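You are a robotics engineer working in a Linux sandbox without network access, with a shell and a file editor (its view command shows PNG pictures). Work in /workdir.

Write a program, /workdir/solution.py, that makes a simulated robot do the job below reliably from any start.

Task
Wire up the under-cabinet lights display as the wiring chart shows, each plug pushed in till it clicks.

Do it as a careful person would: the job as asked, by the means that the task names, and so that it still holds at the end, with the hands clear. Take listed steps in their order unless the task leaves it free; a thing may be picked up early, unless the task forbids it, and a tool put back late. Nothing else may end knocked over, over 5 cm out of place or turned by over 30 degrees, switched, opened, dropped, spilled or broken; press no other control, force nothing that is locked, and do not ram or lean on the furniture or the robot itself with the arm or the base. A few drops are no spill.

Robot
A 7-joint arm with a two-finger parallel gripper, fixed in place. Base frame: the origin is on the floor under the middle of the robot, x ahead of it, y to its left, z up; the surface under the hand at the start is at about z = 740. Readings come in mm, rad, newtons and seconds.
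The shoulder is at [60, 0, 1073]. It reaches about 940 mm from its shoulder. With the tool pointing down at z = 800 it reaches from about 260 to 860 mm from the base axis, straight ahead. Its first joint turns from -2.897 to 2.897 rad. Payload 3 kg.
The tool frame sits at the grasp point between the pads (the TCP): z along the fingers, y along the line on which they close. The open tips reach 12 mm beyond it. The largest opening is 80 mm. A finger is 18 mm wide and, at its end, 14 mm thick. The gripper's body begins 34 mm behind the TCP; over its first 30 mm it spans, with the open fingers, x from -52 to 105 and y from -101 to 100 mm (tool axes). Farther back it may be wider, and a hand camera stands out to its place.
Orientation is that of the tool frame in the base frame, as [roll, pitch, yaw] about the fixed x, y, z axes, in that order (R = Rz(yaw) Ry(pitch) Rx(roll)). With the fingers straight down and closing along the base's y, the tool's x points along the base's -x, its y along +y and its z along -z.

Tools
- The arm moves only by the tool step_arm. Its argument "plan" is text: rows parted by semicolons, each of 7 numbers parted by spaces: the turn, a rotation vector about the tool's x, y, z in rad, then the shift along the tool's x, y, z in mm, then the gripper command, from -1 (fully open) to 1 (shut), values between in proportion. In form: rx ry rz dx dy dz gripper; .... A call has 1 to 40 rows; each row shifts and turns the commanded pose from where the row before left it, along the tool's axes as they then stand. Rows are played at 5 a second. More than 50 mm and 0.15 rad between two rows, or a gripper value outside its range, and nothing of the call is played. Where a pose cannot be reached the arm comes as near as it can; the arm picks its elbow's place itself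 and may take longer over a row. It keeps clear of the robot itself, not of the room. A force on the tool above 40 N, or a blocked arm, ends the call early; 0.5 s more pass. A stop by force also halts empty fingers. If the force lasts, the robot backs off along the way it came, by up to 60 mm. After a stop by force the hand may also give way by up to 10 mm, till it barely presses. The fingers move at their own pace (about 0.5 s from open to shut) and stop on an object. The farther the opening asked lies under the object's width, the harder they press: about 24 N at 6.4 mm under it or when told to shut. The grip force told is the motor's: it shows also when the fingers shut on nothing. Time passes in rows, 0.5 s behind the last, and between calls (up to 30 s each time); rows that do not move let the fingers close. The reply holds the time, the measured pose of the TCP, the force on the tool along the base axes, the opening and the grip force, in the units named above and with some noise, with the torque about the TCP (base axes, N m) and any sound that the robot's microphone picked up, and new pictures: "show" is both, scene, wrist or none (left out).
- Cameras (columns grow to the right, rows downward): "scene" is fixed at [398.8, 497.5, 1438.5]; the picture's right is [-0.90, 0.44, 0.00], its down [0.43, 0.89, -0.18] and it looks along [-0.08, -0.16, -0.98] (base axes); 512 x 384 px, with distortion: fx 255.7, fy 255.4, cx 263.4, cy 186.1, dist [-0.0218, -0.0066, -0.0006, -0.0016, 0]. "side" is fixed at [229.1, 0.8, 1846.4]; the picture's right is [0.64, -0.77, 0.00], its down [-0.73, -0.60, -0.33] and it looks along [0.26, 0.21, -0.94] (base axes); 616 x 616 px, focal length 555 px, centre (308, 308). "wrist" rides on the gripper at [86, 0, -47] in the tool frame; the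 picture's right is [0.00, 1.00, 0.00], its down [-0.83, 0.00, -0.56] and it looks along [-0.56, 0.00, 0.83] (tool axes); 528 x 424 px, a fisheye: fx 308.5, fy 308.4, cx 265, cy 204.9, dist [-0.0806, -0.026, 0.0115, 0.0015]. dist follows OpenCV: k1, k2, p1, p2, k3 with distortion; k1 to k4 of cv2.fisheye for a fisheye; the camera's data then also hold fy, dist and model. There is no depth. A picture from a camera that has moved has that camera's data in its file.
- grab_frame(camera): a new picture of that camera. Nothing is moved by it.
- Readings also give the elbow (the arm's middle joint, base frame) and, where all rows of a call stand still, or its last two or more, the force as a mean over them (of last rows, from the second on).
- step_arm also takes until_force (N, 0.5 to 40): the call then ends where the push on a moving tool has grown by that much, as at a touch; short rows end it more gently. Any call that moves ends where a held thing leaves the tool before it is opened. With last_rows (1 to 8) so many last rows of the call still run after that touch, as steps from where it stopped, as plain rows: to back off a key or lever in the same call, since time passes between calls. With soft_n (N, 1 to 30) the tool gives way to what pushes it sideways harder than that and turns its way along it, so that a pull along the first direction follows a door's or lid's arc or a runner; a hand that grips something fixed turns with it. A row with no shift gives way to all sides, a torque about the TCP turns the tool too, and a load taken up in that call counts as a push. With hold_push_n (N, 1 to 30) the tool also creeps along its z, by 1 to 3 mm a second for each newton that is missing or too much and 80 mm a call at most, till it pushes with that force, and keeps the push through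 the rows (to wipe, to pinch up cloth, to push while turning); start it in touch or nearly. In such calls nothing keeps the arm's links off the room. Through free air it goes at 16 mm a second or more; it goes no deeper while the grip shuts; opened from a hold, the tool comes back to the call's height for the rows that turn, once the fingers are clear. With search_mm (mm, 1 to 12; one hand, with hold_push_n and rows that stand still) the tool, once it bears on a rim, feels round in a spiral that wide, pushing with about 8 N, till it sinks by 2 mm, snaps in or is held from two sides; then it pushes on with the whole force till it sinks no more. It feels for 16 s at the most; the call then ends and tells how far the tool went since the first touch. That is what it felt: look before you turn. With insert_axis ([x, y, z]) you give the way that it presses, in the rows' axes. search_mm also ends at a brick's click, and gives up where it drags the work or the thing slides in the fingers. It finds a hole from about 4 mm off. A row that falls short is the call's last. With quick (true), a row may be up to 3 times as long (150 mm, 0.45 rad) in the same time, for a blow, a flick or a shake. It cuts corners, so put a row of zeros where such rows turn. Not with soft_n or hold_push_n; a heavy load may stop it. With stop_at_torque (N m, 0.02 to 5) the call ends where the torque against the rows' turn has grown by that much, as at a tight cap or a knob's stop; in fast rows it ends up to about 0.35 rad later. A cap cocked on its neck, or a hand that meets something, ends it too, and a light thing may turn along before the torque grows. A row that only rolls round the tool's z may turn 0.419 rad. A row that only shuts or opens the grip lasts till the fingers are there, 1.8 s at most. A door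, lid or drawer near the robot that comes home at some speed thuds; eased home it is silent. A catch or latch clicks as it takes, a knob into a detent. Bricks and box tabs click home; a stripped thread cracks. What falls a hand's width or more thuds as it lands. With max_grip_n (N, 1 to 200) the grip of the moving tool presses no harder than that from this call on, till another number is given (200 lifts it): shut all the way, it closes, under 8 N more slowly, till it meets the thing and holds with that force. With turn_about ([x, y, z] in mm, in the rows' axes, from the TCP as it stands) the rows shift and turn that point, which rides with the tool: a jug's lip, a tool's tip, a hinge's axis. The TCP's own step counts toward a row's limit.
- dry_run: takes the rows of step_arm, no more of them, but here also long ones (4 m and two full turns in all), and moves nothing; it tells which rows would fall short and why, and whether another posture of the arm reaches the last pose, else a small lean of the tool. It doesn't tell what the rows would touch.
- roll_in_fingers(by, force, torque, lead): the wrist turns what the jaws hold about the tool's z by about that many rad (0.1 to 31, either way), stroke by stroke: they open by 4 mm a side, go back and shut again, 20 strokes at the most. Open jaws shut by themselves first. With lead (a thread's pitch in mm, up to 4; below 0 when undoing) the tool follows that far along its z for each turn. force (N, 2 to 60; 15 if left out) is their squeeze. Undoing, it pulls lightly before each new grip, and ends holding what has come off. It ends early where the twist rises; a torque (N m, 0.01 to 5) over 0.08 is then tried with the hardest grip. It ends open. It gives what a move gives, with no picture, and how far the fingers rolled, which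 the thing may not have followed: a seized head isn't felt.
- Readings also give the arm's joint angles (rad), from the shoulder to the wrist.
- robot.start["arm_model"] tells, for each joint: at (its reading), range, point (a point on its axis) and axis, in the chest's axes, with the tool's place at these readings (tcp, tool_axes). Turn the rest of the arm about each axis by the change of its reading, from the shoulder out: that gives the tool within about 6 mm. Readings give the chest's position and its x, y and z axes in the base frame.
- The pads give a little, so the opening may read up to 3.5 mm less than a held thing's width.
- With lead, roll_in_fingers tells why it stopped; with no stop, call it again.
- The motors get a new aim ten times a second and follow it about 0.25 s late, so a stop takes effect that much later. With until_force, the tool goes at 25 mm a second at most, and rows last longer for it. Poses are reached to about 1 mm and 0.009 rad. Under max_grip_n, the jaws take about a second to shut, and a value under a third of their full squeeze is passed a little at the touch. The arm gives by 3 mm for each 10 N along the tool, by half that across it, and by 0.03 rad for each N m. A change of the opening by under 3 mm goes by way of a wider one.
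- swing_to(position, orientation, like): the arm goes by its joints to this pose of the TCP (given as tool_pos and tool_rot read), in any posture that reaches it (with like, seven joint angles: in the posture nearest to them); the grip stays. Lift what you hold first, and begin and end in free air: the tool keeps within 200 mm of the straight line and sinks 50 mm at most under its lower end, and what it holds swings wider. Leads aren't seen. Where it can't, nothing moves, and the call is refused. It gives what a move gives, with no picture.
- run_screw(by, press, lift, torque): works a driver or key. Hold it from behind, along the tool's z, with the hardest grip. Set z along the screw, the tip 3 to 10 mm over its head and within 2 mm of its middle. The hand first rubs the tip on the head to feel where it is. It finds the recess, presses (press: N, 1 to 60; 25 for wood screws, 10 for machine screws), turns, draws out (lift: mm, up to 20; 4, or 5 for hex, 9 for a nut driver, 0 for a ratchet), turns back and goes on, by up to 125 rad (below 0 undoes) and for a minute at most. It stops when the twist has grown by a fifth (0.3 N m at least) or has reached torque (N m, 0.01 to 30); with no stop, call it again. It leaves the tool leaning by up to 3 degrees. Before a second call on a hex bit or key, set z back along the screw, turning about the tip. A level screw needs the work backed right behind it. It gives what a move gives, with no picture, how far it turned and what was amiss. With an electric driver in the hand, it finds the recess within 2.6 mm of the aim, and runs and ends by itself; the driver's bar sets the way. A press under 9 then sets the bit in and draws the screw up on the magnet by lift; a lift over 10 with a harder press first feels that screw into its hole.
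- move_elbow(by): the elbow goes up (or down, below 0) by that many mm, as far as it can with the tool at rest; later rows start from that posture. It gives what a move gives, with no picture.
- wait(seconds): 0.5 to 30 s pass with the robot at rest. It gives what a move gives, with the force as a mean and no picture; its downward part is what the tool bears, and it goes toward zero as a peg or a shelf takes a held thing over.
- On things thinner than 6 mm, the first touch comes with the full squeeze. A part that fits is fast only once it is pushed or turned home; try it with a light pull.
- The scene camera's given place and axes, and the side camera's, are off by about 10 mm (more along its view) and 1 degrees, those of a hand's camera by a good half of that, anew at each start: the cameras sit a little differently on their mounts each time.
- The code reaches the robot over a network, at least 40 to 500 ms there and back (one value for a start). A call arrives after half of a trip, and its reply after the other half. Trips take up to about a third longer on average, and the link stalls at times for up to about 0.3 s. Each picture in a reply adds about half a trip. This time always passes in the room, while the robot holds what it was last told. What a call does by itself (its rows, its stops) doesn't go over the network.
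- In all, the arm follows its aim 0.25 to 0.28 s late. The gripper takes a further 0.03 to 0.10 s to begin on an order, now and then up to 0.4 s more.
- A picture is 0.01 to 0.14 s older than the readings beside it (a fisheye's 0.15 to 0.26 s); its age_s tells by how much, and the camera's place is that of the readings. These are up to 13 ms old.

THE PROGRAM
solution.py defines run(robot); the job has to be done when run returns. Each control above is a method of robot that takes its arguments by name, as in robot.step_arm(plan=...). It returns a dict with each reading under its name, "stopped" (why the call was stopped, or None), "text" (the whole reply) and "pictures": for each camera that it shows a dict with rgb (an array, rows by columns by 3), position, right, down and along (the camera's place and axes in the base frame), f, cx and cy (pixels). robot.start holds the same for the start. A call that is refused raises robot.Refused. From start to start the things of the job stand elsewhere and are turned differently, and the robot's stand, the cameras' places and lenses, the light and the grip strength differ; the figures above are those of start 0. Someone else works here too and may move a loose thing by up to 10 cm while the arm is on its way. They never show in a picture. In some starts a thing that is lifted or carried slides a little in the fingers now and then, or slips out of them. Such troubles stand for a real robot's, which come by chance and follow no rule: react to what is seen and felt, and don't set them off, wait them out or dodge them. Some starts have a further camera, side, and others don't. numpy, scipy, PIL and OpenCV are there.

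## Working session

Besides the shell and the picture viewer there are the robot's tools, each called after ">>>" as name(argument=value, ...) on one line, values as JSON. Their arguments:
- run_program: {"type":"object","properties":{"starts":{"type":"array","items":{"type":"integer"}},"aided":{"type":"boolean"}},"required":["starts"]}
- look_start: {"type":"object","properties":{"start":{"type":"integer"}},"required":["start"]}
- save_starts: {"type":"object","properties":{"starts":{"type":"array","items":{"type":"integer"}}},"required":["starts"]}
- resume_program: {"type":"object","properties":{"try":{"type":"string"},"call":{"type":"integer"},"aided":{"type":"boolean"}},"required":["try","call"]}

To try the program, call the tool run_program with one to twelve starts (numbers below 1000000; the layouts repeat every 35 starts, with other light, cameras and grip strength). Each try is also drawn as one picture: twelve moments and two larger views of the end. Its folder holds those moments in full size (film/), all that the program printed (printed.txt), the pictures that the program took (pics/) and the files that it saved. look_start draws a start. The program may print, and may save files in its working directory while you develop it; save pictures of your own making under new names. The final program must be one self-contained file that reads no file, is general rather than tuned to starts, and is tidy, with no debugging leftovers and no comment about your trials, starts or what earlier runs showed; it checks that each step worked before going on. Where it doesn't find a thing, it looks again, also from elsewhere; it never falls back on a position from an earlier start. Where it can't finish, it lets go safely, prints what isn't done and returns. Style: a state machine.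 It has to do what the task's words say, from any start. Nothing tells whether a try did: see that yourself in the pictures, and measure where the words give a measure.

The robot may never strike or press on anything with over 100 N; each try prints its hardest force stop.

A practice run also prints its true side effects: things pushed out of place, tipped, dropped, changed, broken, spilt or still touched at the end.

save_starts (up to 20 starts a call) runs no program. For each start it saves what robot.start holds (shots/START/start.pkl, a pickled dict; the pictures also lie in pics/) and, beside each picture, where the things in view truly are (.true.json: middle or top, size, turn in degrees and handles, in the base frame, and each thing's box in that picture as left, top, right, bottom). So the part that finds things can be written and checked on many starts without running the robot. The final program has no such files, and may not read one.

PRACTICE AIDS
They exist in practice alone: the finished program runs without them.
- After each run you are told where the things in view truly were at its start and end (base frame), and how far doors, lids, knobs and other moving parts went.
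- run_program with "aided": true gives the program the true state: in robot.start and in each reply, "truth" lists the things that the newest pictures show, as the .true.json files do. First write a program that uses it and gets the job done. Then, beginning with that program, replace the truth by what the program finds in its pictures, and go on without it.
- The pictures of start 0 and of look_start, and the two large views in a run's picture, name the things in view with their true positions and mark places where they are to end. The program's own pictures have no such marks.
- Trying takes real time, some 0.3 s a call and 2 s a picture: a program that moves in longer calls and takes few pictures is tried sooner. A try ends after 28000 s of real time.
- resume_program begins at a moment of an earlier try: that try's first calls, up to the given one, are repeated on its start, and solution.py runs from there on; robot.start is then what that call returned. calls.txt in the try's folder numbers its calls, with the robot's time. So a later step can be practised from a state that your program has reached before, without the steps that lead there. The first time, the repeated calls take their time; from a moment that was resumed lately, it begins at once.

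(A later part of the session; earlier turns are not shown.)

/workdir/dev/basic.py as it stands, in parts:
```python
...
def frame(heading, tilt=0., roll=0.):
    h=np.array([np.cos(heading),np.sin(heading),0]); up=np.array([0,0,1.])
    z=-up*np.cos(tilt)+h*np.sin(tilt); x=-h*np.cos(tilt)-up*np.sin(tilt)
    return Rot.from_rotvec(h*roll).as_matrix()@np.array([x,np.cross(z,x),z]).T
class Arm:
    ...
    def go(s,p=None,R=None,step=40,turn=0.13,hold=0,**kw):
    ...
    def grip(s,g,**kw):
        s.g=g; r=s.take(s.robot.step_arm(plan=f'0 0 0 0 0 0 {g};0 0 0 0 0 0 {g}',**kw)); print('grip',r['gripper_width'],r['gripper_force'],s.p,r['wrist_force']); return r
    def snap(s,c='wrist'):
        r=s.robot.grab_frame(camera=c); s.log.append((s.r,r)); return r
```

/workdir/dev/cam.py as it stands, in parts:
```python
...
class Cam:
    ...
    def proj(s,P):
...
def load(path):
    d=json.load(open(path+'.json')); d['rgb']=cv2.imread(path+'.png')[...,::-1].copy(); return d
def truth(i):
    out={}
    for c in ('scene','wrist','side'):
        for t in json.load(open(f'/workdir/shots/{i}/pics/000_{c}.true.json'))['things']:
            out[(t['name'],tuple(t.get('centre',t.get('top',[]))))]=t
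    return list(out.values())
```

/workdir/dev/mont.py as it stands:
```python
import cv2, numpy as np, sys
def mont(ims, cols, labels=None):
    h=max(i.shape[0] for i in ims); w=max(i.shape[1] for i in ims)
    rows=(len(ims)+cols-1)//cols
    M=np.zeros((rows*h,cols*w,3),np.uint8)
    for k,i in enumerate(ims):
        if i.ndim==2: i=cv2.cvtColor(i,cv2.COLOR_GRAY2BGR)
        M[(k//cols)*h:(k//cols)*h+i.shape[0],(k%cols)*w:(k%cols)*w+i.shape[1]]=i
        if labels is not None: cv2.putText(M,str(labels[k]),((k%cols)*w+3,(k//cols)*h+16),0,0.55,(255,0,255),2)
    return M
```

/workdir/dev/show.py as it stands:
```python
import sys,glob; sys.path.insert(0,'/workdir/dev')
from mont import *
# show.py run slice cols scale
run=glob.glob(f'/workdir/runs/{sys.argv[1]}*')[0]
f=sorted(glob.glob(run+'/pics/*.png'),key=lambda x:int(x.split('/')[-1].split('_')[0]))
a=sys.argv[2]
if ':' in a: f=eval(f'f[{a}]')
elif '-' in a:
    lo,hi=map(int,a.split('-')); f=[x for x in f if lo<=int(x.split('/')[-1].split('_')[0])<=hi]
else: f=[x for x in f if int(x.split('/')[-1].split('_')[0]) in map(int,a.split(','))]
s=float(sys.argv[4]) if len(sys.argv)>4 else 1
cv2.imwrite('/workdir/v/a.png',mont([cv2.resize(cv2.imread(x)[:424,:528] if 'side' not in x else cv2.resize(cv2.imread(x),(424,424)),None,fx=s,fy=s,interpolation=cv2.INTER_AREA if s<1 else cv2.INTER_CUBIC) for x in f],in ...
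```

View /workdir/v/a.png

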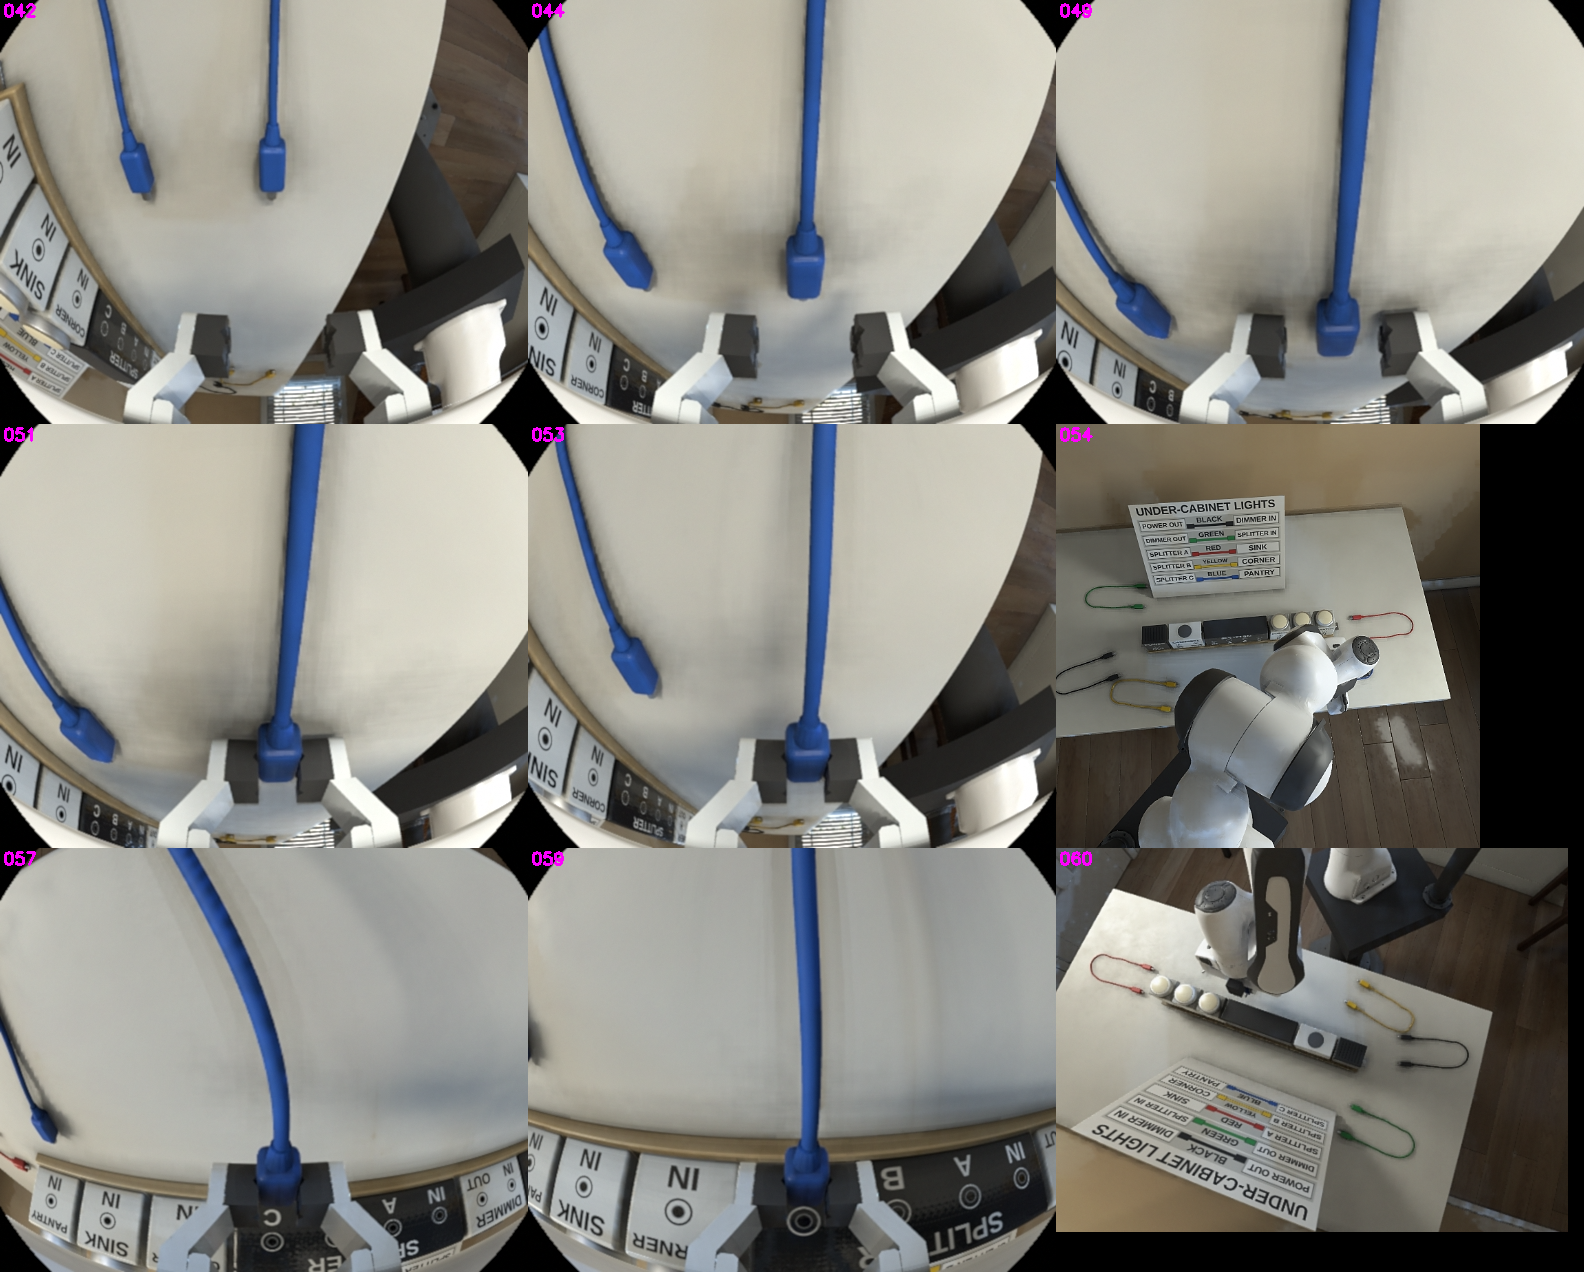

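```bash
cd /workdir; cat > dev/ba1.py <<'E'
import sys,glob; sys.path.insert(0,'dev')
from cam import *; from mont import *
from scipy.optimize import least_squares
from scipy.spatial.transform import Rotation as Rot
np.set_printoptions(precision=2,suppress=True,linewidth=160)
L=pickle.load(open('runs/004_start0/log.pkl','rb'))[:10]+pickle.load(open('runs/003_start0/log.pkl','rb'))[1:11]
W=[(a,b['pictures']['wrist']) for a,b in L if 'wrist' in b['pictures']]
def cam(k,x):
    c=Cam(W[k][1]); c.p=c.p+c.R@x[:3]; c.R=c.R@Rot.from_rotvec(x[3:6]/100).as_matrix(); return c
def res(x):
    P=x[6:].reshape(-1,3)
    return np.r_[np.concatenate([cam(k,x).proj(P[j])-uv for k,j,uv in O]),x[:3]/20,x[3:6]/4]
x=pickle.load(open('dev/x0.pkl','rb'))
for it in range(3):
    P=x[6:].reshape(-1,3)
    u=P[9]-P[0];u[2]=0;u/=np.linalg.norm(u); n=np.array([-u[1],u[0],0]); z=np.array([0,0,1.])
    g=np.arange(-16,16.01,.2); A,B=np.meshgrid(g,g)
    O=[];prof={0:[],1:[]}
    for k in range(len(W)):
      for j in range(10):
        c=cam(k,x); m=c.proj(P[j]+A[...,None]*u+B[...,None]*z).astype(np.float32)
        d=P[j]-c.p
        if np.linalg.norm(d)>260 or d@n/np.linalg.norm(d)<.5: continue
        im=cv2.remap(c.rgb.mean(2).astype(np.float32),m[...,0],m[...,1],cv2.INTER_CUBIC)
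        r=np.hypot(A,B)[30:-30,30:-30]; T=np.exp(-(r-7)**2/1.5).astype(np.float32)
        sc=np.nan_to_num(cv2.matchTemplate(im,T,cv2.TM_CCOEFF_NORMED,mask=((r>4.8)&(r<9.2)).astype(np.float32)),posinf=0,neginf=0)*(1 if j in(0,3,4,5,6) else -1)
        yy,xx=np.unravel_index(sc.argmax(),sc.shape)
        if sc.max()>.7:
            O.append((k,j,c.proj(P[j]+(xx-30)*.2*u+(yy-30)*.2*z)))
            rr=np.hypot(A-(xx-30)*.2,B-(yy-30)*.2)
            if np.linalg.norm(d)<170: prof[int(j in(0,3,4,5,6))].append([im[abs(rr-q)<.25].mean() for q in np.arange(0,11,.5)])
    s=least_squares(res,x,loss='soft_l1'); x=s.x
    print(len(O),x[:6],np.sqrt(np.mean(s.fun**2)))
P=x[6:].reshape(-1,3)
print(P[0],u,(P-P[0])@np.array([u,n,z]).T)
print(np.sqrt(np.diag(np.linalg.inv(s.jac.T@s.jac)))[:9]*np.sqrt(np.mean(s.fun**2)))
for k in range(len(W)): print(k,np.array([cam(k,x).proj(P[j])-uv for kk,j,uv in O if kk==k]).T.round(1).tolist())
for k in prof: print(np.mean(prof[k],0).round())
pickle.dump(x,open('dev/x1.pkl','wb'))
for a,p in W[:10]:
    R=Rot.from_euler('xyz',a['tool_rot']).as_matrix(); c=Cam(p)
    print(R.T@(c.p-a['tool_pos']), Rot.from_matrix(R.T@c.R).as_euler('xyz',degrees=True),p['age_s'])
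E
python3 dev/ba1.py
```

```text
100 [-3.64 -2.14  1.65  0.43 -0.26  0.01] 0.42015425057231487
100 [-3.63 -2.06  1.53  0.42 -0.24  0.  ] 0.4232987544139048
100 [-3.71 -2.01  1.55  0.45 -0.23 -0.01] 0.43540944750481214
[286.97 463.69 783.8 ] [ 0.7  -0.71  0.  ] [[  0.     0.     0.  ]
 [ 64.15  -0.61   0.41]
 [114.1   -0.53   0.46]
 [167.6   -0.15   0.33]
 [212.84  -0.57   0.81]
 [257.83  -0.32   0.78]
 [302.86   0.06   0.57]
 [363.88   0.4    0.53]
 [430.03   0.55   0.61]
 [495.7    0.43   0.89]]
[0.21 0.3  0.19 0.12 0.08 0.04 0.33 0.39 0.3 ]
0 []
1 [[-0.4, -0.5, 0.0, -0.0, 0.0, 0.3], [0.1, 0.0, 0.1, -0.0, 0.0, 0.0]]
2 [[0.2, 0.3, 0.4, 0.3, 0.3], [0.3, -0.1, -0.1, 0.0, -0.1]]
3 [[-0.2, 0.0, 0.0, -0.1, -0.2], [-0.3, -0.2, -0.0, -0.0, 0.1]]
4 [[0.2, 0.0, 0.2, 0.3, 0.0, 0.2, 0.1], [-0.0, 0.0, -0.2, -0.1, 0.0, -0.0, 0.0]]
5 [[-0.3, -0.1, -0.1, -0.1, 0.1], [0.2, 0.3, 0.2, 0.2, 0.2]]
6 [[0.6, 0.5, 0.1, -0.2, -0.2], [0.1, 0.1, -0.0, 0.2, 0.1]]
7 [[-0.0, -0.2, -0.2, -0.2, 0.1], [0.0, 0.1, 0.1, -0.1, 0.0]]
8 [[-0.4, 0.0, -0.0, 0.1, 0.6, 0.4], [-0.1, 0.1, 0.0, -0.4, -0.2, -0.1]]
9 [[-0.4, -0.3, -0.0, -0.0, 0.1, 0.1], [0.1, -0.2, -0.2, 0.0, -0.2, 0.1]]
10 [[0.2, -0.4, -0.4, -0.3], [-0.0, 0.6, 0.8, 0.6]]
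11 [[-0.6, -0.5, -0.3, -0.3, -0.6, -0.5, -0.4], [0.9, 0.7, 0.7, 0.2, 0.3, 0.2, -0.1]]
12 [[0.8, 1.0, 1.1, 1.4, 1.0, 1.0, 1.0], [-0.7, -0.7, -1.1, -0.6, -0.6, -0.5, -0.4]]
13 [[-0.4, 0.1, -0.2, -0.6, -0.6, -0.6, -0.2], [0.1, 0.3, 0.3, 0.0, -0.0, -0.1, 0.2]]
14 [[0.1, -0.1, -0.1, 0.5], [0.2, 0.3, 0.0, 0.3]]
15 [[0.9, 1.0, 0.3, -0.1], [1.3, 0.7, -0.1, -0.9]]
16 [[0.0, -0.3, -0.3, -0.2], [0.0, 0.0, -0.0, 0.1]]
17 [[-0.6, -0.8, -1.3, -1.7, -1.0], [-0.3, -0.4, 0.1, -0.1, -0.3]]
18 [[0.5, 1.2, 0.9, 0.3, 0.5], [-0.8, -0.5, -0.4, -0.2, -0.1]]
19 [[-0.2, -0.7, -0.3], [0.0, 0.1, 0.3]]
[ 36.  35.  35.  33.  30.  36.  65. 108. 143. 161. 166. 167. 155. 113.  74. 103. 150. 166. 165. 163. 162. 162.]
[ 36.  36.  35.  34.  32.  38.  60.  78.  69.  49.  38.  38.  57. 101. 130. 112.  68.  40.  37.  38.  37.  37.]
[ 86.39  -0.45 -47.17] [-34.23  -0.03  90.06] 0.24
[ 86.47  -0.48 -46.99] [-34.25  -0.01  90.04] 0.238
[ 86.09  -0.74 -47.11] [-34.24  -0.06  90.06] 0.244
[ 86.56   0.1  -47.15] [-34.29   0.    90.04] 0.245
[ 86.31  -0.52 -47.04] [-34.29  -0.01  90.03] 0.242
[ 86.33   0.15 -46.86] [-34.21  -0.03  90.14] 0.24
[ 86.43  -0.2  -46.64] [-34.29   0.02  90.05] 0.234
[ 85.94  -0.56 -46.97] [-34.29   0.01  90.07] 0.248
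[ 86.55  -0.28 -47.24] [-34.25  -0.07  90.13] 0.247
[ 86.26  -0.68 -46.95] [-34.25   0.05  90.02] 0.242
```

```bash
cd /workdir; python3 -c "
import pickle,numpy as np
P=pickle.load(open('dev/x1.pkl','rb'))[6:].reshape(-1,3); u=P[9]-P[0]; print(u/np.linalg.norm(u),P[6],P[9])"
cat dev/basic.py > solution.py; cat >> solution.py <<'E'
def run(robot):
    a=Arm(robot); a.g=1
    Q=np.array(XX)
    u=Q[9]-Q[0];u[2]=0;u/=np.linalg.norm(u); n=np.array([-u[1],u[0],0]); z=np.array([0,0,1.]); h=np.arctan2(n[1],n[0])
    S=Q[6]+9.3*z
    a.go(S-34*n,frame(h,0.2),hold=2)
    a.go(a.cp+(S-30*n-a.p),hold=2); r=a.snap(); print([t for t in r['truth'] if 'blue plug' in t['name']][:1],a.p)
    for k in range(16):
        r=a.go(a.cp+1.5*n,hold=2); print('   ',(a.p-S)@np.array([u,n,z]).T,np.array(r['mean force'])@np.array([u,n,z]).T)
        if np.linalg.norm(r['mean force'])>22: break
    r=a.snap(); print([t for t in r['truth'] if 'blue plug' in t['name']][:1],a.p)
    a.go(a.cp-3*n)
    a.grip(0.45); a.snap()
    a.go(a.cp+40*z-15*n,hold=2); a.snap()
    a.go(a.cp+150*z-40*n,frame(h,-.2),hold=2); a.snap()
    a.snap('scene')
    pickle.dump(a.log,open('log.pkl','wb'))
E
python3 - <<'E'
import pickle
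P=pickle.load(open('dev/x1.pkl','rb'))[6:].reshape(-1,3)
s=open('solution.py').read().replace('XX',str(P.round(2).tolist())); open('solution.py','w').write(s)
E
```

```text
[ 0.70451327 -0.70968856  0.00178745] [500.18932159 248.60350097 784.36901483] [636.19372499 111.89444489 784.6822898 ]
```

>>> resume_program(try="004_start0", call=51, aided=true)

```text
start 0: the program ran to its end; ended at 84 s after 28 calls; force stops 0; side effects: none; picture: runs/005_start0/film.png
truly, at the start (base frame, mm): black lead middle [69.0, 594.0, 743.0]; black plug middle [176.0, 573.0, 746.0], turned -120.0 degrees; black plug middle [140.0, 511.0, 746.0], turned -120.0 degrees; green lead middle [307.0, 720.0, 743.0]; green plug middle [401.0, 664.0, 746.0], turned -140.0 degrees; green plug middle [346.0, 618.0, 746.0], turned -140.0 degrees; red lead middle [805.0, -30.0, 743.0]; red plug middle [705.0, 14.0, 746.0], turned 47.0 degrees; red plug middle [755.0, 67.0, 746.0], turned 47.0 degrees; yellow lead middle [146.0, 433.0, 743.0]; yellow plug middle [233.0, 366.0, 746.0], turned -147.0 degrees; yellow plug middle [172.0, 327.0, 746.0], turned -147.0 degrees; blue lead middle [612.0, -15.0, 743.0]; blue plug middle [512.0, 27.0, 746.0], turned 48.0 degrees; blue plug middle [560.0, 80.0, 746.0], turned 48.0 degrees
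truly, at the end (base frame, mm): black lead middle [69.0, 594.0, 743.0]; black plug middle [176.0, 573.0, 746.0], turned -120.0 degrees; black plug middle [140.0, 511.0, 746.0], turned -120.0 degrees; green lead middle [307.0, 720.0, 743.0]; green plug middle [401.0, 664.0, 746.0], turned -140.0 degrees; green plug middle [346.0, 618.0, 746.0], turned -140.0 degrees; red lead middle [805.0, -30.0, 743.0]; red plug middle [705.0, 14.0, 746.0], turned 47.0 degrees; red plug middle [755.0, 67.0, 746.0], turned 47.0 degrees; yellow lead middle [146.0, 433.0, 743.0]; yellow plug middle [233.0, 366.0, 746.0], turned -147.0 degrees; yellow plug middle [172.0, 327.0, 746.0], turned -147.0 degrees; blue lead middle [431.0, 126.0, 754.0]; blue plug middle [490.0, 239.0, 785.0], turned -45.0 degrees; blue plug middle [549.0, 92.0, 746.0], turned -82.0 degrees; wiring chart middle [613.0, 520.0, 873.0], turned -46.0 degrees
-1.1] 12.4 64.1 {'mean force': [-3.1, 0.2, -0.76]}
    [ -0.69 -22.27  -0.07] [-2.33 -2.06 -0.76]
go 1 err [-0.95 -1.05 -0.04] [ 3.84  7.99 -3.82] None [-2.8, -0.5, -2.3] 12.4 65.3 {'mean force': [-3.63, -0.25, -1.82]}
    [ -0.69 -21.7    0.03] [-2.38 -2.75 -1.82]
go 1 err [-1.11 -1.01 -0.14] [ 3.84  9.99 -3.82] None [-5.5, -0.8, -1.8] 12.4 66.5 {'mean force': [-5.7, -1.12, -1.79]}
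    [ -0.84 -20.29  -0.07] [-3.22 -4.83 -1.79]
go 1 err [-1.28 -1.47 -0.14] [ 3.84  7.99 -3.82] None [-7.8, -1.9, 0.0] 12.4 67.6 {'mean force': [-7.46, -1.98, 0.66]}
    [ -0.63 -19.23  -0.07] [-3.85 -6.69  0.66]
go 1 err [-1.94 -1.82 -0.14] [ 4.23  8.   -1.86] None [-9.5, -4.2, 0.5] 12.4 68.8 {'mean force': [-9.5, -4.57, 1.32]}
    [ -0.84 -18.45  -0.07] [-3.45 -9.96  1.32]
go 1 err [-1.2  -1.28 -0.04] [ 4.23  8.   -1.86] None [-8.2, -3.1, 0.3] 12.4 70.0 {'mean force': [-7.51, -4.19, 0.9]}
    [ -0.71 -16.05   0.03] [-2.32 -8.28  0.9 ]
go 1 err [-1.17 -1.44 -0.14] [ 4.84  7.99 -3.82] None [-7.8, -2.6, 0.2] 12.4 71.2 {'mean force': [-7.9, -3.49, 1.14], 'heard': 'snap'}
    [ -0.58 -14.63  -0.07] [-3.09 -8.07  1.14]
go 1 err [-2.03 -2.19 -0.14] [ 4.84  9.99 -3.83] None [-10.0, -4.5, 1.8] 12.4 72.4 {'mean force': [-9.67, -5.01, 2.1]}
    [ -0.65 -14.28  -0.07] [ -3.26 -10.39   2.1 ]
go 1 err [-3.   -3.25 -0.14] [ 3.23 12.   -1.86] None [-12.5, -6.5, 3.3] 12.4 73.6 {'mean force': [-11.99, -6.98, 2.39]}
    [ -0.58 -14.21  -0.07] [ -3.49 -13.43   2.39]
go 1 err [-4.06 -4.31 -0.14] [ 3.62 13.    0.1 ] None [-13.1, -8.4, 3.5] 12.4 74.8 {'mean force': [-13.33, -8.86, 3.39]}
    [ -0.58 -14.21  -0.07] [ -3.1  -15.7    3.39]
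go 1 err [-5.13 -5.36 -0.04] [ 3.62 15.    0.1 ] None [-17.6, -10.1, 4.4] 12.4 76.0 {'mean force': [-17.1, -10.42, 4.24]}
    [ -0.58 -14.21   0.03] [ -4.65 -19.48   4.24]
go 1 err [-6.09 -6.32 -0.04] [ 1.62 19.    0.11] None [-22.4, -14.2, 6.9] 12.4 77.1 {'mean force': [-22.53, -14.53, 6.38]}
    [ -0.58 -14.07   0.03] [ -5.56 -26.23   6.38]
[{'name': 'blue plug', 'centre': [490.0, 239.0, 785.0], 'size': [13.0, 13.0, 48.0], 'yaw': -45.0, 'tilt': 90, 'foot_top_z': [778.0, 791.0]}] [489.8 239.1 793.7]
go 1 err [-3.96 -4.21 -0.04] [ 1.62 17.    0.11] None [-17.4, -10.2, 5.3] 12.4 78.0 {}
grip 22.4 0.1 [489.7 239.1 793.8] [0.9, -0.3, 0.1]
go 2 err [ 0.88 -0.14 -0.64] [ 5.22  0.99 -1.84] None [0.3, 0.4, -0.1] 22.4 81.5 {'mean force': [-0.55, -0.29, 0.34]}
go 4 err [ 0.17 -1.16 -0.04] [5.97 4.01 3.05] None [-0.6, 0.0, -0.7] 22.4 83.4 {'mean force': [-0.48, -0.38, 0.52]}
```

```bash
cd /workdir; grep '^  ' runs/005_start0/printed.txt | head -6; python3 dev/show.py 005 -6: 3
```

```text
    [  0.54 -28.84   0.63] [-0.03 -0.15  0.03]
    [  0.53 -26.58   0.53] [ 0.08  0.24 -0.25]
    [  0.1  -25.02   0.63] [ 0.23  0.14 -0.08]
    [ -0.61 -23.9    0.13] [-0.96 -0.8  -1.78]
    [ -0.69 -22.27  -0.07] [-2.33 -2.06 -0.76]
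    [ -0.69 -21.7    0.03] [-2.38 -2.75 -1.82]
```

View /workdir/v/a.png

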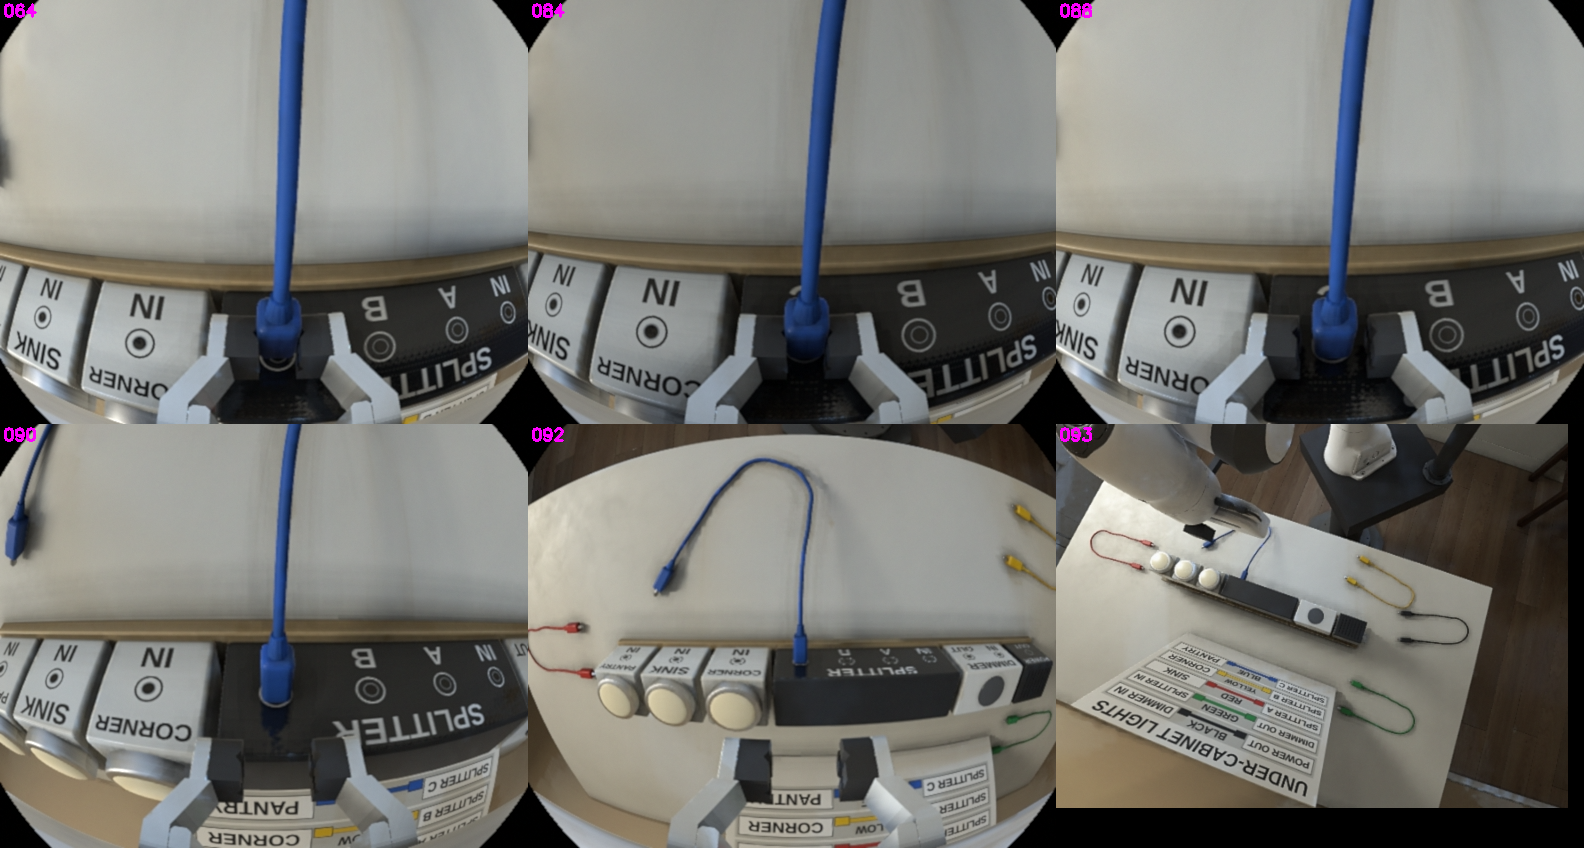

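```bash
cd /workdir; cat > dev/t1.py <<'E'
import sys,glob; sys.path.insert(0,'dev')
from cam import *; from mont import *
from scipy.spatial.transform import Rotation as Rot
np.set_printoptions(precision=2,suppress=True,linewidth=160)
print([t for t in truth(2) if 'chart' in t['name']])
x=pickle.load(open('dev/x1.pkl','rb')); P=x[6:].reshape(-1,3)
u=P[9]-P[0];u[2]=0;u/=np.linalg.norm(u); n=np.array([-u[1],u[0],0]); z=np.array([0,0,1.]); o=P[0]*[1,1,0]+[0,0,740]
def cam(f):
    c=Cam(load(f)); c.p=c.p+c.R@x[:3]; c.R=c.R@Rot.from_rotvec(x[3:6]/100).as_matrix(); return c
def rect(c,o,a,b,A,B):
    A,B=np.meshgrid(A,B); m=c.proj(o+A[...,None]*a+B[...,None]*b).astype(np.float32)
    return cv2.remap(c.rgb[...,::-1].copy(),m[...,0],m[...,1],cv2.INTER_CUBIC)
ims=[rect(cam(f'runs/003_start0/pics/{k}_wrist'),o+h*z,u,n,np.arange(-100,600,.5),np.arange(100,-30,-.5)) for k,h in(('031',76),('033',86),('028',76))]
cv2.imwrite('v/a.png',mont(ims,1))
ims=[]
a=np.radians(-46); cu=np.array([np.cos(a),np.sin(a),0]); cn=np.array([-cu[1],cu[0],0])
for c in (cam('runs/003_start0/pics/002_wrist'),cam('shots/0/pics/000_wrist'),Cam(load('shots/0/pics/000_side'))):
    l=np.radians(20); ims.append(rect(c,np.array([613,520,873.]),cu,cn*np.sin(l)+z*np.cos(l),np.arange(-250,250,1),np.arange(200,-200,-1)))
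ims.append(cv2.resize(cv2.imread('runs/004_start0/pics/049_wrist.png')[280:400,170:320],(500,400),interpolation=cv2.INTER_CUBIC))
a=np.radians(138); d=np.array([np.cos(a),np.sin(a),0]); e=np.cross(z,d)
for k in ('016','036'): ims.append(rect(cam(f'runs/003_start0/pics/{k}_wrist'),np.array([560,80,746.5]),d,e,np.arange(-50,50,.2),np.arange(40,-40,-.2)))
cv2.imwrite('v/b.png',mont(ims,3))
E
python3 dev/t1.py
```

```text
[{'name': 'wiring chart', 'centre': [541.0, 554.0, 873.0], 'size': [420.0, 193.0, 265.0], 'yaw': -43.0, 'tilt': 0, 'foot_top_z': [740.0, 1005.0], 'box': [286, 133, 470, 315]}]
```

View /workdir/v/a.png

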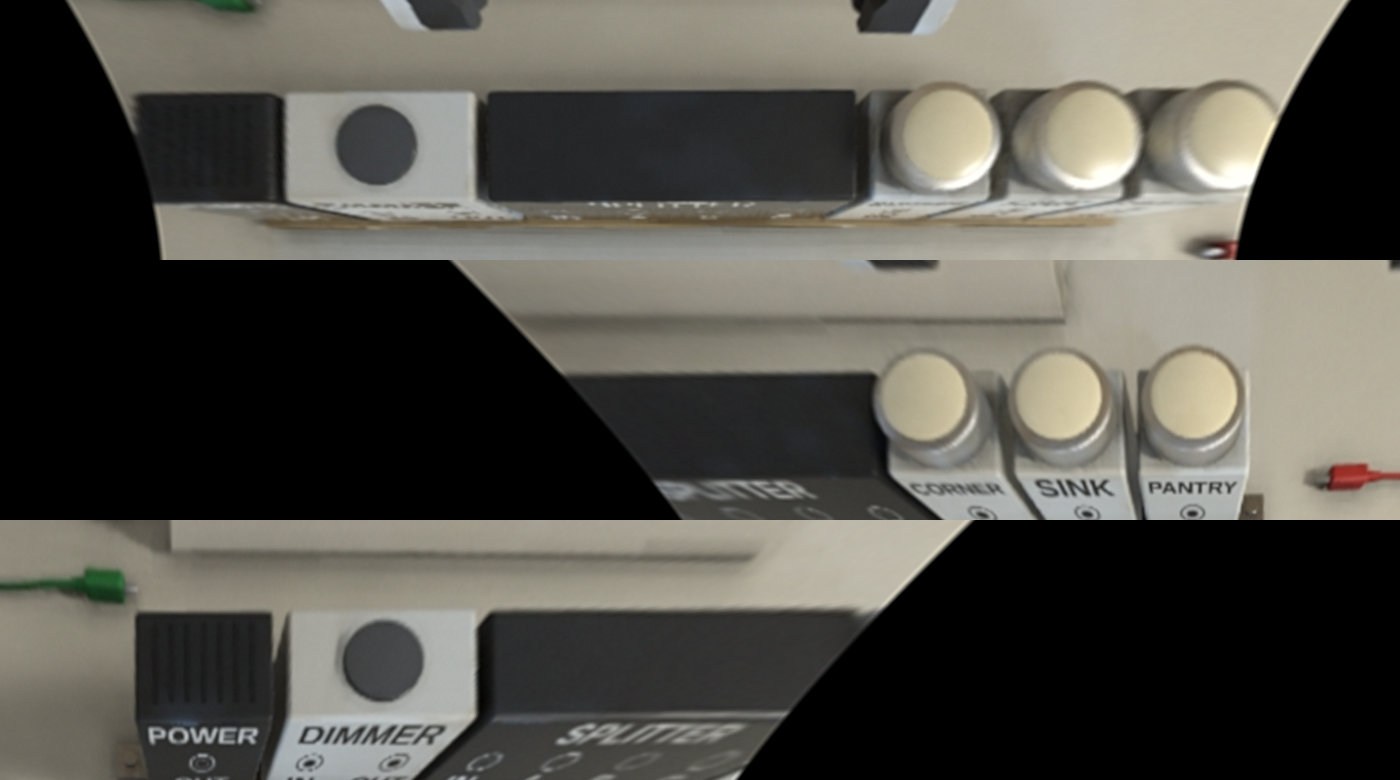

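View /workdir/v/b.png

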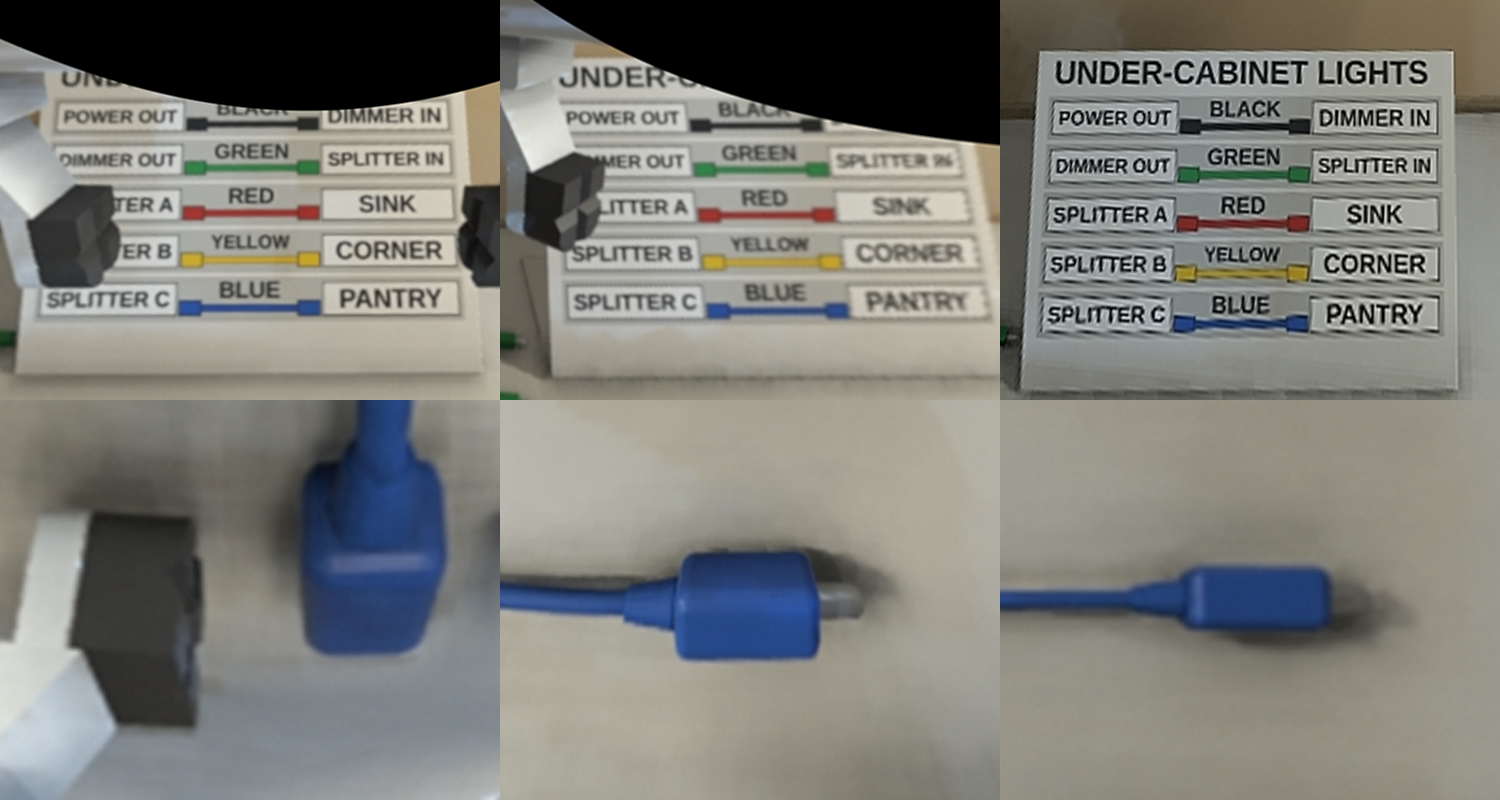

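```bash
cd /workdir; cat >> dev/t1.py <<'E'
from scipy.optimize import least_squares
l=np.radians(20); up=cn*np.sin(l)+z*np.cos(l); C=np.array([613,520,873.])
pts={0:[(196,124),(308,122),(195,167),(308,166),(193,212),(308,212),(191,259),(309,258),(189,308),(309,307)],1:[(701,125),(813,125),(705,169),(818,169),(709,215),(823,214),(714,262),(830,261),(718,311),(837,311)]}
cs=[cam('runs/003_start0/pics/002_wrist'),cam('shots/0/pics/000_wrist')]
for j in range(10):
    uv=[cs[k].proj(C+(pts[k][j][0]%500-250)*cu+(200-pts[k][j][1])*up) for k in (0,1)]
    s=least_squares(lambda p:np.r_[cs[0].proj(p)-uv[0],cs[1].proj(p)-uv[1]],C)
    print((s.x-C)@np.array([cu,cn,z]).T+[0,0,133],s.cost)
print((C-o)@np.array([u,n,z]).T)
E
python3 dev/t1.py
mkdir -p src; cat > src/a_head.py <<'E'
"""Wires the under-cabinet lights display as its wiring chart shows.

Lengths are in mm, angles in rad, forces in N. The display's frame has its origin on the table under
the first socket, x along the row of sockets, y into the display's face and z up.
"""
import itertools
from dataclasses import dataclass, field

import cv2
import numpy as np
from scipy import ndimage
from scipy.optimize import least_squares
from scipy.spatial import cKDTree
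from scipy.spatial.transform import Rotation

UP = np.array([0.0, 0.0, 1.0])
TABLE_Z = 740.0

# The display: sockets, and housings as (from x, to x, dark).
SOCKET_X = np.array([0.0, 64, 114, 168, 213, 258, 303, 364, 430, 496])
SOCKET_Z = 44.0
SOCKET_RING = 7.0
HOUSINGS = [(-35, 35, True), (41, 137, False), (143, 328, True),
            (334, 394, False), (400, 460, False), (466, 526, False)]
DISPLAY_DEPTH, HOUSING_TOP, LIGHT_TOP = 54.0, 78.0, 93.0
DISPLAY_MID = 245.0


# ---------------------------------------------------------------- geometry

def unit(v):
    return v / np.linalg.norm(v, axis=-1, keepdims=True)


def wrap(angle):
    return (angle + np.pi) % (2 * np.pi) - np.pi


def level(heading):
    return np.array([np.cos(heading), np.sin(heading), 0.0])


def turn(vector):
    return Rotation.from_rotvec(vector).as_matrix()


def grid(origin, a, b, along_a, along_b):
    """Points of a plane as an array of rows (along b) by columns (along a)."""
    s, t = np.meshgrid(along_a, along_b)
    return np.asarray(origin, float) + s[..., None] * np.asarray(a) + t[..., None] * np.asarray(b)


class Pose:
    """A rigid frame: place p and axes R (as columns)."""

    def __init__(self, p=(0, 0, 0), R=None):
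        self.p = np.array(p, float)
        self.R = np.eye(3) if R is None else R

    @staticmethod
    def flat(x, y, z, yaw):
        return Pose((x, y, z), turn(UP * yaw))

    @property
    def yaw(self):
        return np.arctan2(self.R[1, 0], self.R[0, 0])

    def out(self, points):
        return np.asarray(points, float) @ self.R.T + self.p

    def into(self, points):
        return (np.asarray(points, float) - self.p) @ self.R

    def inverse(self):
        return Pose(-self.p @ self.R, self.R.T)

    def shifted(self, by):
        return Pose(self.p + by, self.R)

    def __mul__(self, other):
        return Pose(self.out(other.p), self.R @ other.R)


def hand(p, heading, tilt=0.0, roll=0.0):
    """A tool pose with the fingers down and the camera looking toward the heading.

    A tilt above zero swings the fingertips toward the heading.
    """
    ahead = level(heading)
    z = ahead * np.sin(tilt) - UP * np.cos(tilt)
    x = -ahead * np.cos(tilt) - UP * np.sin(tilt)
    return Pose(p, turn(ahead * roll) @ np.column_stack([x, np.cross(z, x), z]))


# ---------------------------------------------------------------- pictures

class View:
    """A picture with its lens and the camera's pose."""

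    def __init__(self, picture, frame=None, mount=None):
        self.picture = picture
        self.rgb = np.asarray(picture["rgb"], np.float32)
        axes = np.column_stack([picture["right"], picture["down"], picture["along"]])
        self.given = Pose(picture["position"], Rotation.from_matrix(axes).as_matrix())
        self.focal = np.array([picture["f"], picture.get("fy", picture["f"])])
        self.centre = np.array([picture["cx"], picture["cy"]])
        self.fisheye = picture.get("model") == "fisheye"
        self.dist = np.array(picture.get("dist", np.zeros(5)), float)
        self.place(frame or Pose(), mount or Pose())

    def place(self, frame, mount):
        """Expresses the camera in a frame, with a correction for how it sits on its mount."""
        self.pose = frame.inverse() * self.given * mount

    def project(self, points):
        q = self.pose.into(points)
        k = self.dist
        if self.fisheye:
            r = np.hypot(q[..., 0], q[..., 1]) + 1e-9
            t = np.arctan2(r, q[..., 2])
            t2 = np.minimum(t * t, 2.0)
            xy = q[..., :2] * (t * (1 + t2 * (k[0] + t2 * (k[1] + t2 * (k[2] + t2 * k[3])))) / r)[..., None]
        else:
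            a, b = (q[..., i] / np.maximum(q[..., 2], 1e-3) for i in (0, 1))
            r2 = np.minimum(a * a + b * b, 3.0)
            g = 1 + r2 * (k[0] + r2 * (k[1] + r2 * k[4]))
            xy = np.stack([a * g, b * g], -1)
        return xy * self.focal + self.centre

    def inside(self, pixels):
        height, width = self.rgb.shape[:2]
        ok = ((pixels >= 1) & (pixels <= (width - 2, height - 2))).all(-1)
        if self.fisheye:
            ok &= np.linalg.norm(pixels - self.centre, axis=-1) < 0.88 * self.focal[0]
        return ok

    def sample(self, points, image=None):
        """The picture's values at a 2-D array of points, and which of them are in view."""
        pixels = np.clip(self.project(points), -1e4, 1e4).astype(np.float32)
        values = cv2.remap(self.rgb if image is None else image, pixels[..., 0], pixels[..., 1],
                           cv2.INTER_LINEAR, borderMode=cv2.BORDER_REPLICATE)
        return values, self.inside(pixels)
E
cat > src/b_display.py <<'E'


# ---------------------------------------------------------------- finding the display

def display_from_above(view):
    """Rough pose of the display in the base frame, by the light and dark tops of its housings.

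    Returns the match (1 at best) and the pose.
    """
    cell = 6.0
    xs, ys = np.arange(-300, 1200, cell), np.arange(-1000, 1100, cell)
    rgb, seen = view.sample(grid((0, 0, TABLE_Z + HOUSING_TOP), (1, 0, 0), (0, 1, 0), xs, ys),
                            cv2.GaussianBlur(view.rgb, (0, 0), 1.0))
    shade = np.log(rgb.mean(-1) + 15)
    probes = [(x, y, -1) for x in (-18, 0, 18, 160, 185, 210, 235, 260, 285, 310) for y in (13, 41)]
    probes += [(89, 27, -0.7)] * 3 + [(x, y, 1) for x in (55, 123) for y in (13, 41)]
    probes += [(x, y, 1) for x in SOCKET_X[7:] for y in (21, 33)]
    probes += [(x, y, 0.8) for x in (0, 170, 235, 300, 430) for y in (-85, 125)]
    probes = np.array(probes, float)
    want = unit(probes[:, 2] - probes[:, 2].mean()).astype(np.float32)
    gx, gy = np.meshgrid(xs, ys)
    near = (np.hypot(gx, gy) > 300) & (np.hypot(gx, gy) < 850) & (gx > 0) & seen
    best = (-1.0, Pose())
    for yaw in np.radians(np.arange(-200, 20, 2.0)):
        rows, cols = np.nonzero(near & (abs(wrap(np.arctan2(gy, gx) - yaw - np.pi / 2)) < 0.9))
        if not len(rows):
            continue
        steps = np.rint((probes[:, :2] - (DISPLAY_MID, 0)) @ turn(UP * yaw)[:2, :2].T / cell).astype(int)
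        at = (np.clip(rows[:, None] + steps[:, 1], 0, len(ys) - 1),
              np.clip(cols[:, None] + steps[:, 0], 0, len(xs) - 1))
        values = shade[at]
        values = (values - values.mean(1, keepdims=True)) * seen[at]
        score = values @ want / np.sqrt((values ** 2).sum(1) + 0.5)
        i = score.argmax()
        if score[i] > best[0]:
            best = (score[i], Pose.flat(xs[cols[i]], ys[rows[i]], TABLE_Z, yaw) * Pose((-DISPLAY_MID, 0, 0)))
    return best
E
cat > dev/t2.py <<'E'
import sys,time; sys.path.insert(0,'dev')
exec(open('src/a_head.py').read()+open('src/b_display.py').read())
import pickle
for i in range(40):
    d=pickle.load(open(f'shots/{i}/start.pkl','rb')); t=time.time(); out=''
    for c,p in d['pictures'].items():
        s,P=display_from_above(View(p)); m=P.out((245,0,0)); out+=f' | {c} {s:.2f} {m[0]:4.0f} {m[1]:4.0f} {np.degrees(P.yaw):4.0f}'
    print(i,out,round(time.time()-t,1))
E
python3 dev/t2.py
```

```text
[{'name': 'wiring chart', 'centre': [541.0, 554.0, 873.0], 'size': [420.0, 193.0, 265.0], 'yaw': -43.0, 'tilt': 0, 'foot_top_z': [740.0, 1005.0], 'box': [286, 133, 470, 315]}]
[-52.37  19.65 205.79] 0.0338336212300246
[ 57.97  19.65 207.13] 0.43906300893872263
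[-51.78  -0.81 167.84] 0.1587151256594004
[ 57.99  -0.95 168.67] 0.3962884649772041
[-51.88 -22.43 129.66] 0.3838215361435279
[ 58.02 -21.5  129.72] 0.11072197912787057
[-51.68 -44.87  91.94] 0.31371846885276733
[ 58.97 -42.83  91.88] 0.2997690636484345
[-51.79 -66.2   53.13] 0.2723424315110717
[ 58.96 -65.28  53.27] 0.5667207273822582
[189.73 271.06 133.  ]
0  | scene 0.96  456  272  -48 | wrist 0.79  570  176  -46 | side 0.97  456  296  -44 1.8
1  | scene 0.92  516  290  -42 | wrist 0.74  516  248  -40 | side 0.97  534  278  -46 1.8
2  | scene 0.95  402  350  -46 | wrist 0.96  420  314  -44 | side 0.97  426  332  -42 1.6
3  | scene 0.96  438  398  -44 | wrist 0.88  438  386  -42 | side 0.96  426  386  -42 1.6
4  | scene 0.97  486  -70  -88 | wrist 0.88  480  -76  -88 | side 0.97  486  -76  -92 2.0
5  | scene 0.97  438  -58  -88 | wrist 0.95  438  -70  -90 | side 0.97  426  -64  -92 2.0
6  | scene 0.96  462  350  -44 | wrist 0.87  462  350  -46 | side 0.97  456  398  -46 1.8
7  | scene 0.97  480 -154  -88 | wrist 0.88  480 -172  -90 | side 0.78  456 -190  -82 2.0
8  | scene 0.91  426 -124  -88 | wrist 0.96  450 -106  -90 | side 0.95  444 -148  -90 1.8
9  | scene 0.96  480  -52  -88 | wrist 0.77  474  -58  -94 | side 0.97  480  -64  -90 1.9
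10  | scene 0.96  450  290  -46 | wrist 0.85  456  302  -46 | side 0.97  462  296  -46 1.9
11  | scene 0.96  396  362  -44 | wrist 0.83  390  362  -50 | side 0.96  390  362  -46 1.6
12  | scene 0.96  510  314  -44 | wrist 0.90  498  332  -44 | side 0.89  534  326  -46 1.8
13  | scene 0.96  426 -118  -90 | wrist 0.90  438 -130  -90 | side 0.96  450  -94  -88 2.0
14  | scene 0.97  474   14  -90 | wrist 0.89  486   14  -92 | side 0.94  480    8  -88 2.0
15  | scene 0.96  516   32  -90 | wrist 0.91  546    8  -88 | side 0.96  534   44  -90 2.0
16  | scene 0.95  468 -154  -94 | wrist 0.76  480 -100  -92 | side 0.97  474 -118  -90 2.2
17  | scene 0.94  462  284  -48 | wrist 0.88  456  296  -42 | side 0.91  462  302  -44 2.0
18  | scene 0.95  480 -112  -92 | wrist 0.97  468 -118  -88 | side 0.96  456 -130  -90 2.1
19  | scene 0.97  492  -76  -92 | wrist 0.95  486  -58  -88 | side 0.97  456  -88  -88 2.0
20  | scene 0.94  516  326  -44 | wrist 0.85  498  320  -42 | side 0.96  498  320  -42 1.6
21  | scene 0.93  432  338  -44 | wrist 0.93  426  320  -44 | side 0.97  426  326  -42 1.6
22  | scene 0.96  498 -112  -88 | wrist 0.95  468 -130  -88 | side 0.76  456  170  -82 1.9
23  | scene 0.97  492  -64  -88 | wrist 0.91  486  -76  -88 | side 0.97  480  -82  -88 2.0
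24  | scene 0.96  534   50  -92 | wrist 0.96  528   20  -88 | side 0.96  546   20  -90 2.0
25  | scene 0.95  486 -118  -88 | wrist 0.96  474 -118  -88 | side 0.97  492 -118  -88 2.1
26  | scene 0.94  420  368  -42 | wrist 0.91  402  362  -46 | side 0.68  264  524  -42 1.7
27  | scene 0.95  432  386  -48 | wrist 0.96  426  398  -42 | side 0.97  408  392  -44 1.9
28  | scene 0.95  432  326  -44 | wrist 0.83  420  314  -44 | side 0.97  432  338  -46 2.2
29  | scene 0.94  408  356  -44 | wrist 0.93  408  356  -40 | side 0.73  312  428  -74 1.8
30  | scene 0.92  522   20  -90 | wrist 0.97  534   26  -88 | side 0.96  546   14  -92 2.1
31  | scene 0.97  456 -154  -88 | wrist 0.75  444 -184  -86 | side 0.97  438 -154  -90 2.0
32  | scene 0.93  480 -190  -92 | wrist 0.85  468 -178  -88 | side 0.97  480 -160  -90 2.0
33  | scene 0.97  432  -58  -90 | wrist 0.94  438  -70  -90 | side 0.96  420  -82  -90 2.1
34  | scene 0.96  492   50  -90 | wrist 0.80  690  188  -24 | side 0.97  486   32  -88 2.2
35  | scene 0.95  438  308  -42 | wrist 0.87  420  266  -54 | side 0.96  450  284  -44 2.1
36  | scene 0.86  558  290  -48 | wrist 0.83  522  296  -44 | side 0.97  534  290  -46 2.2
37  | scene 0.96  426  326  -46 | wrist 0.94  426  314  -48 | side 0.97  420  326  -46 1.8
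38  | scene 0.96  432  392  -44 | wrist 0.80  426  392  -46 | side 0.96  438  404  -42 2.3
39  | scene 0.96  468  -70  -92 | wrist 0.67  672  506  -18 | side 0.97  480  -70  -90 2.1
```

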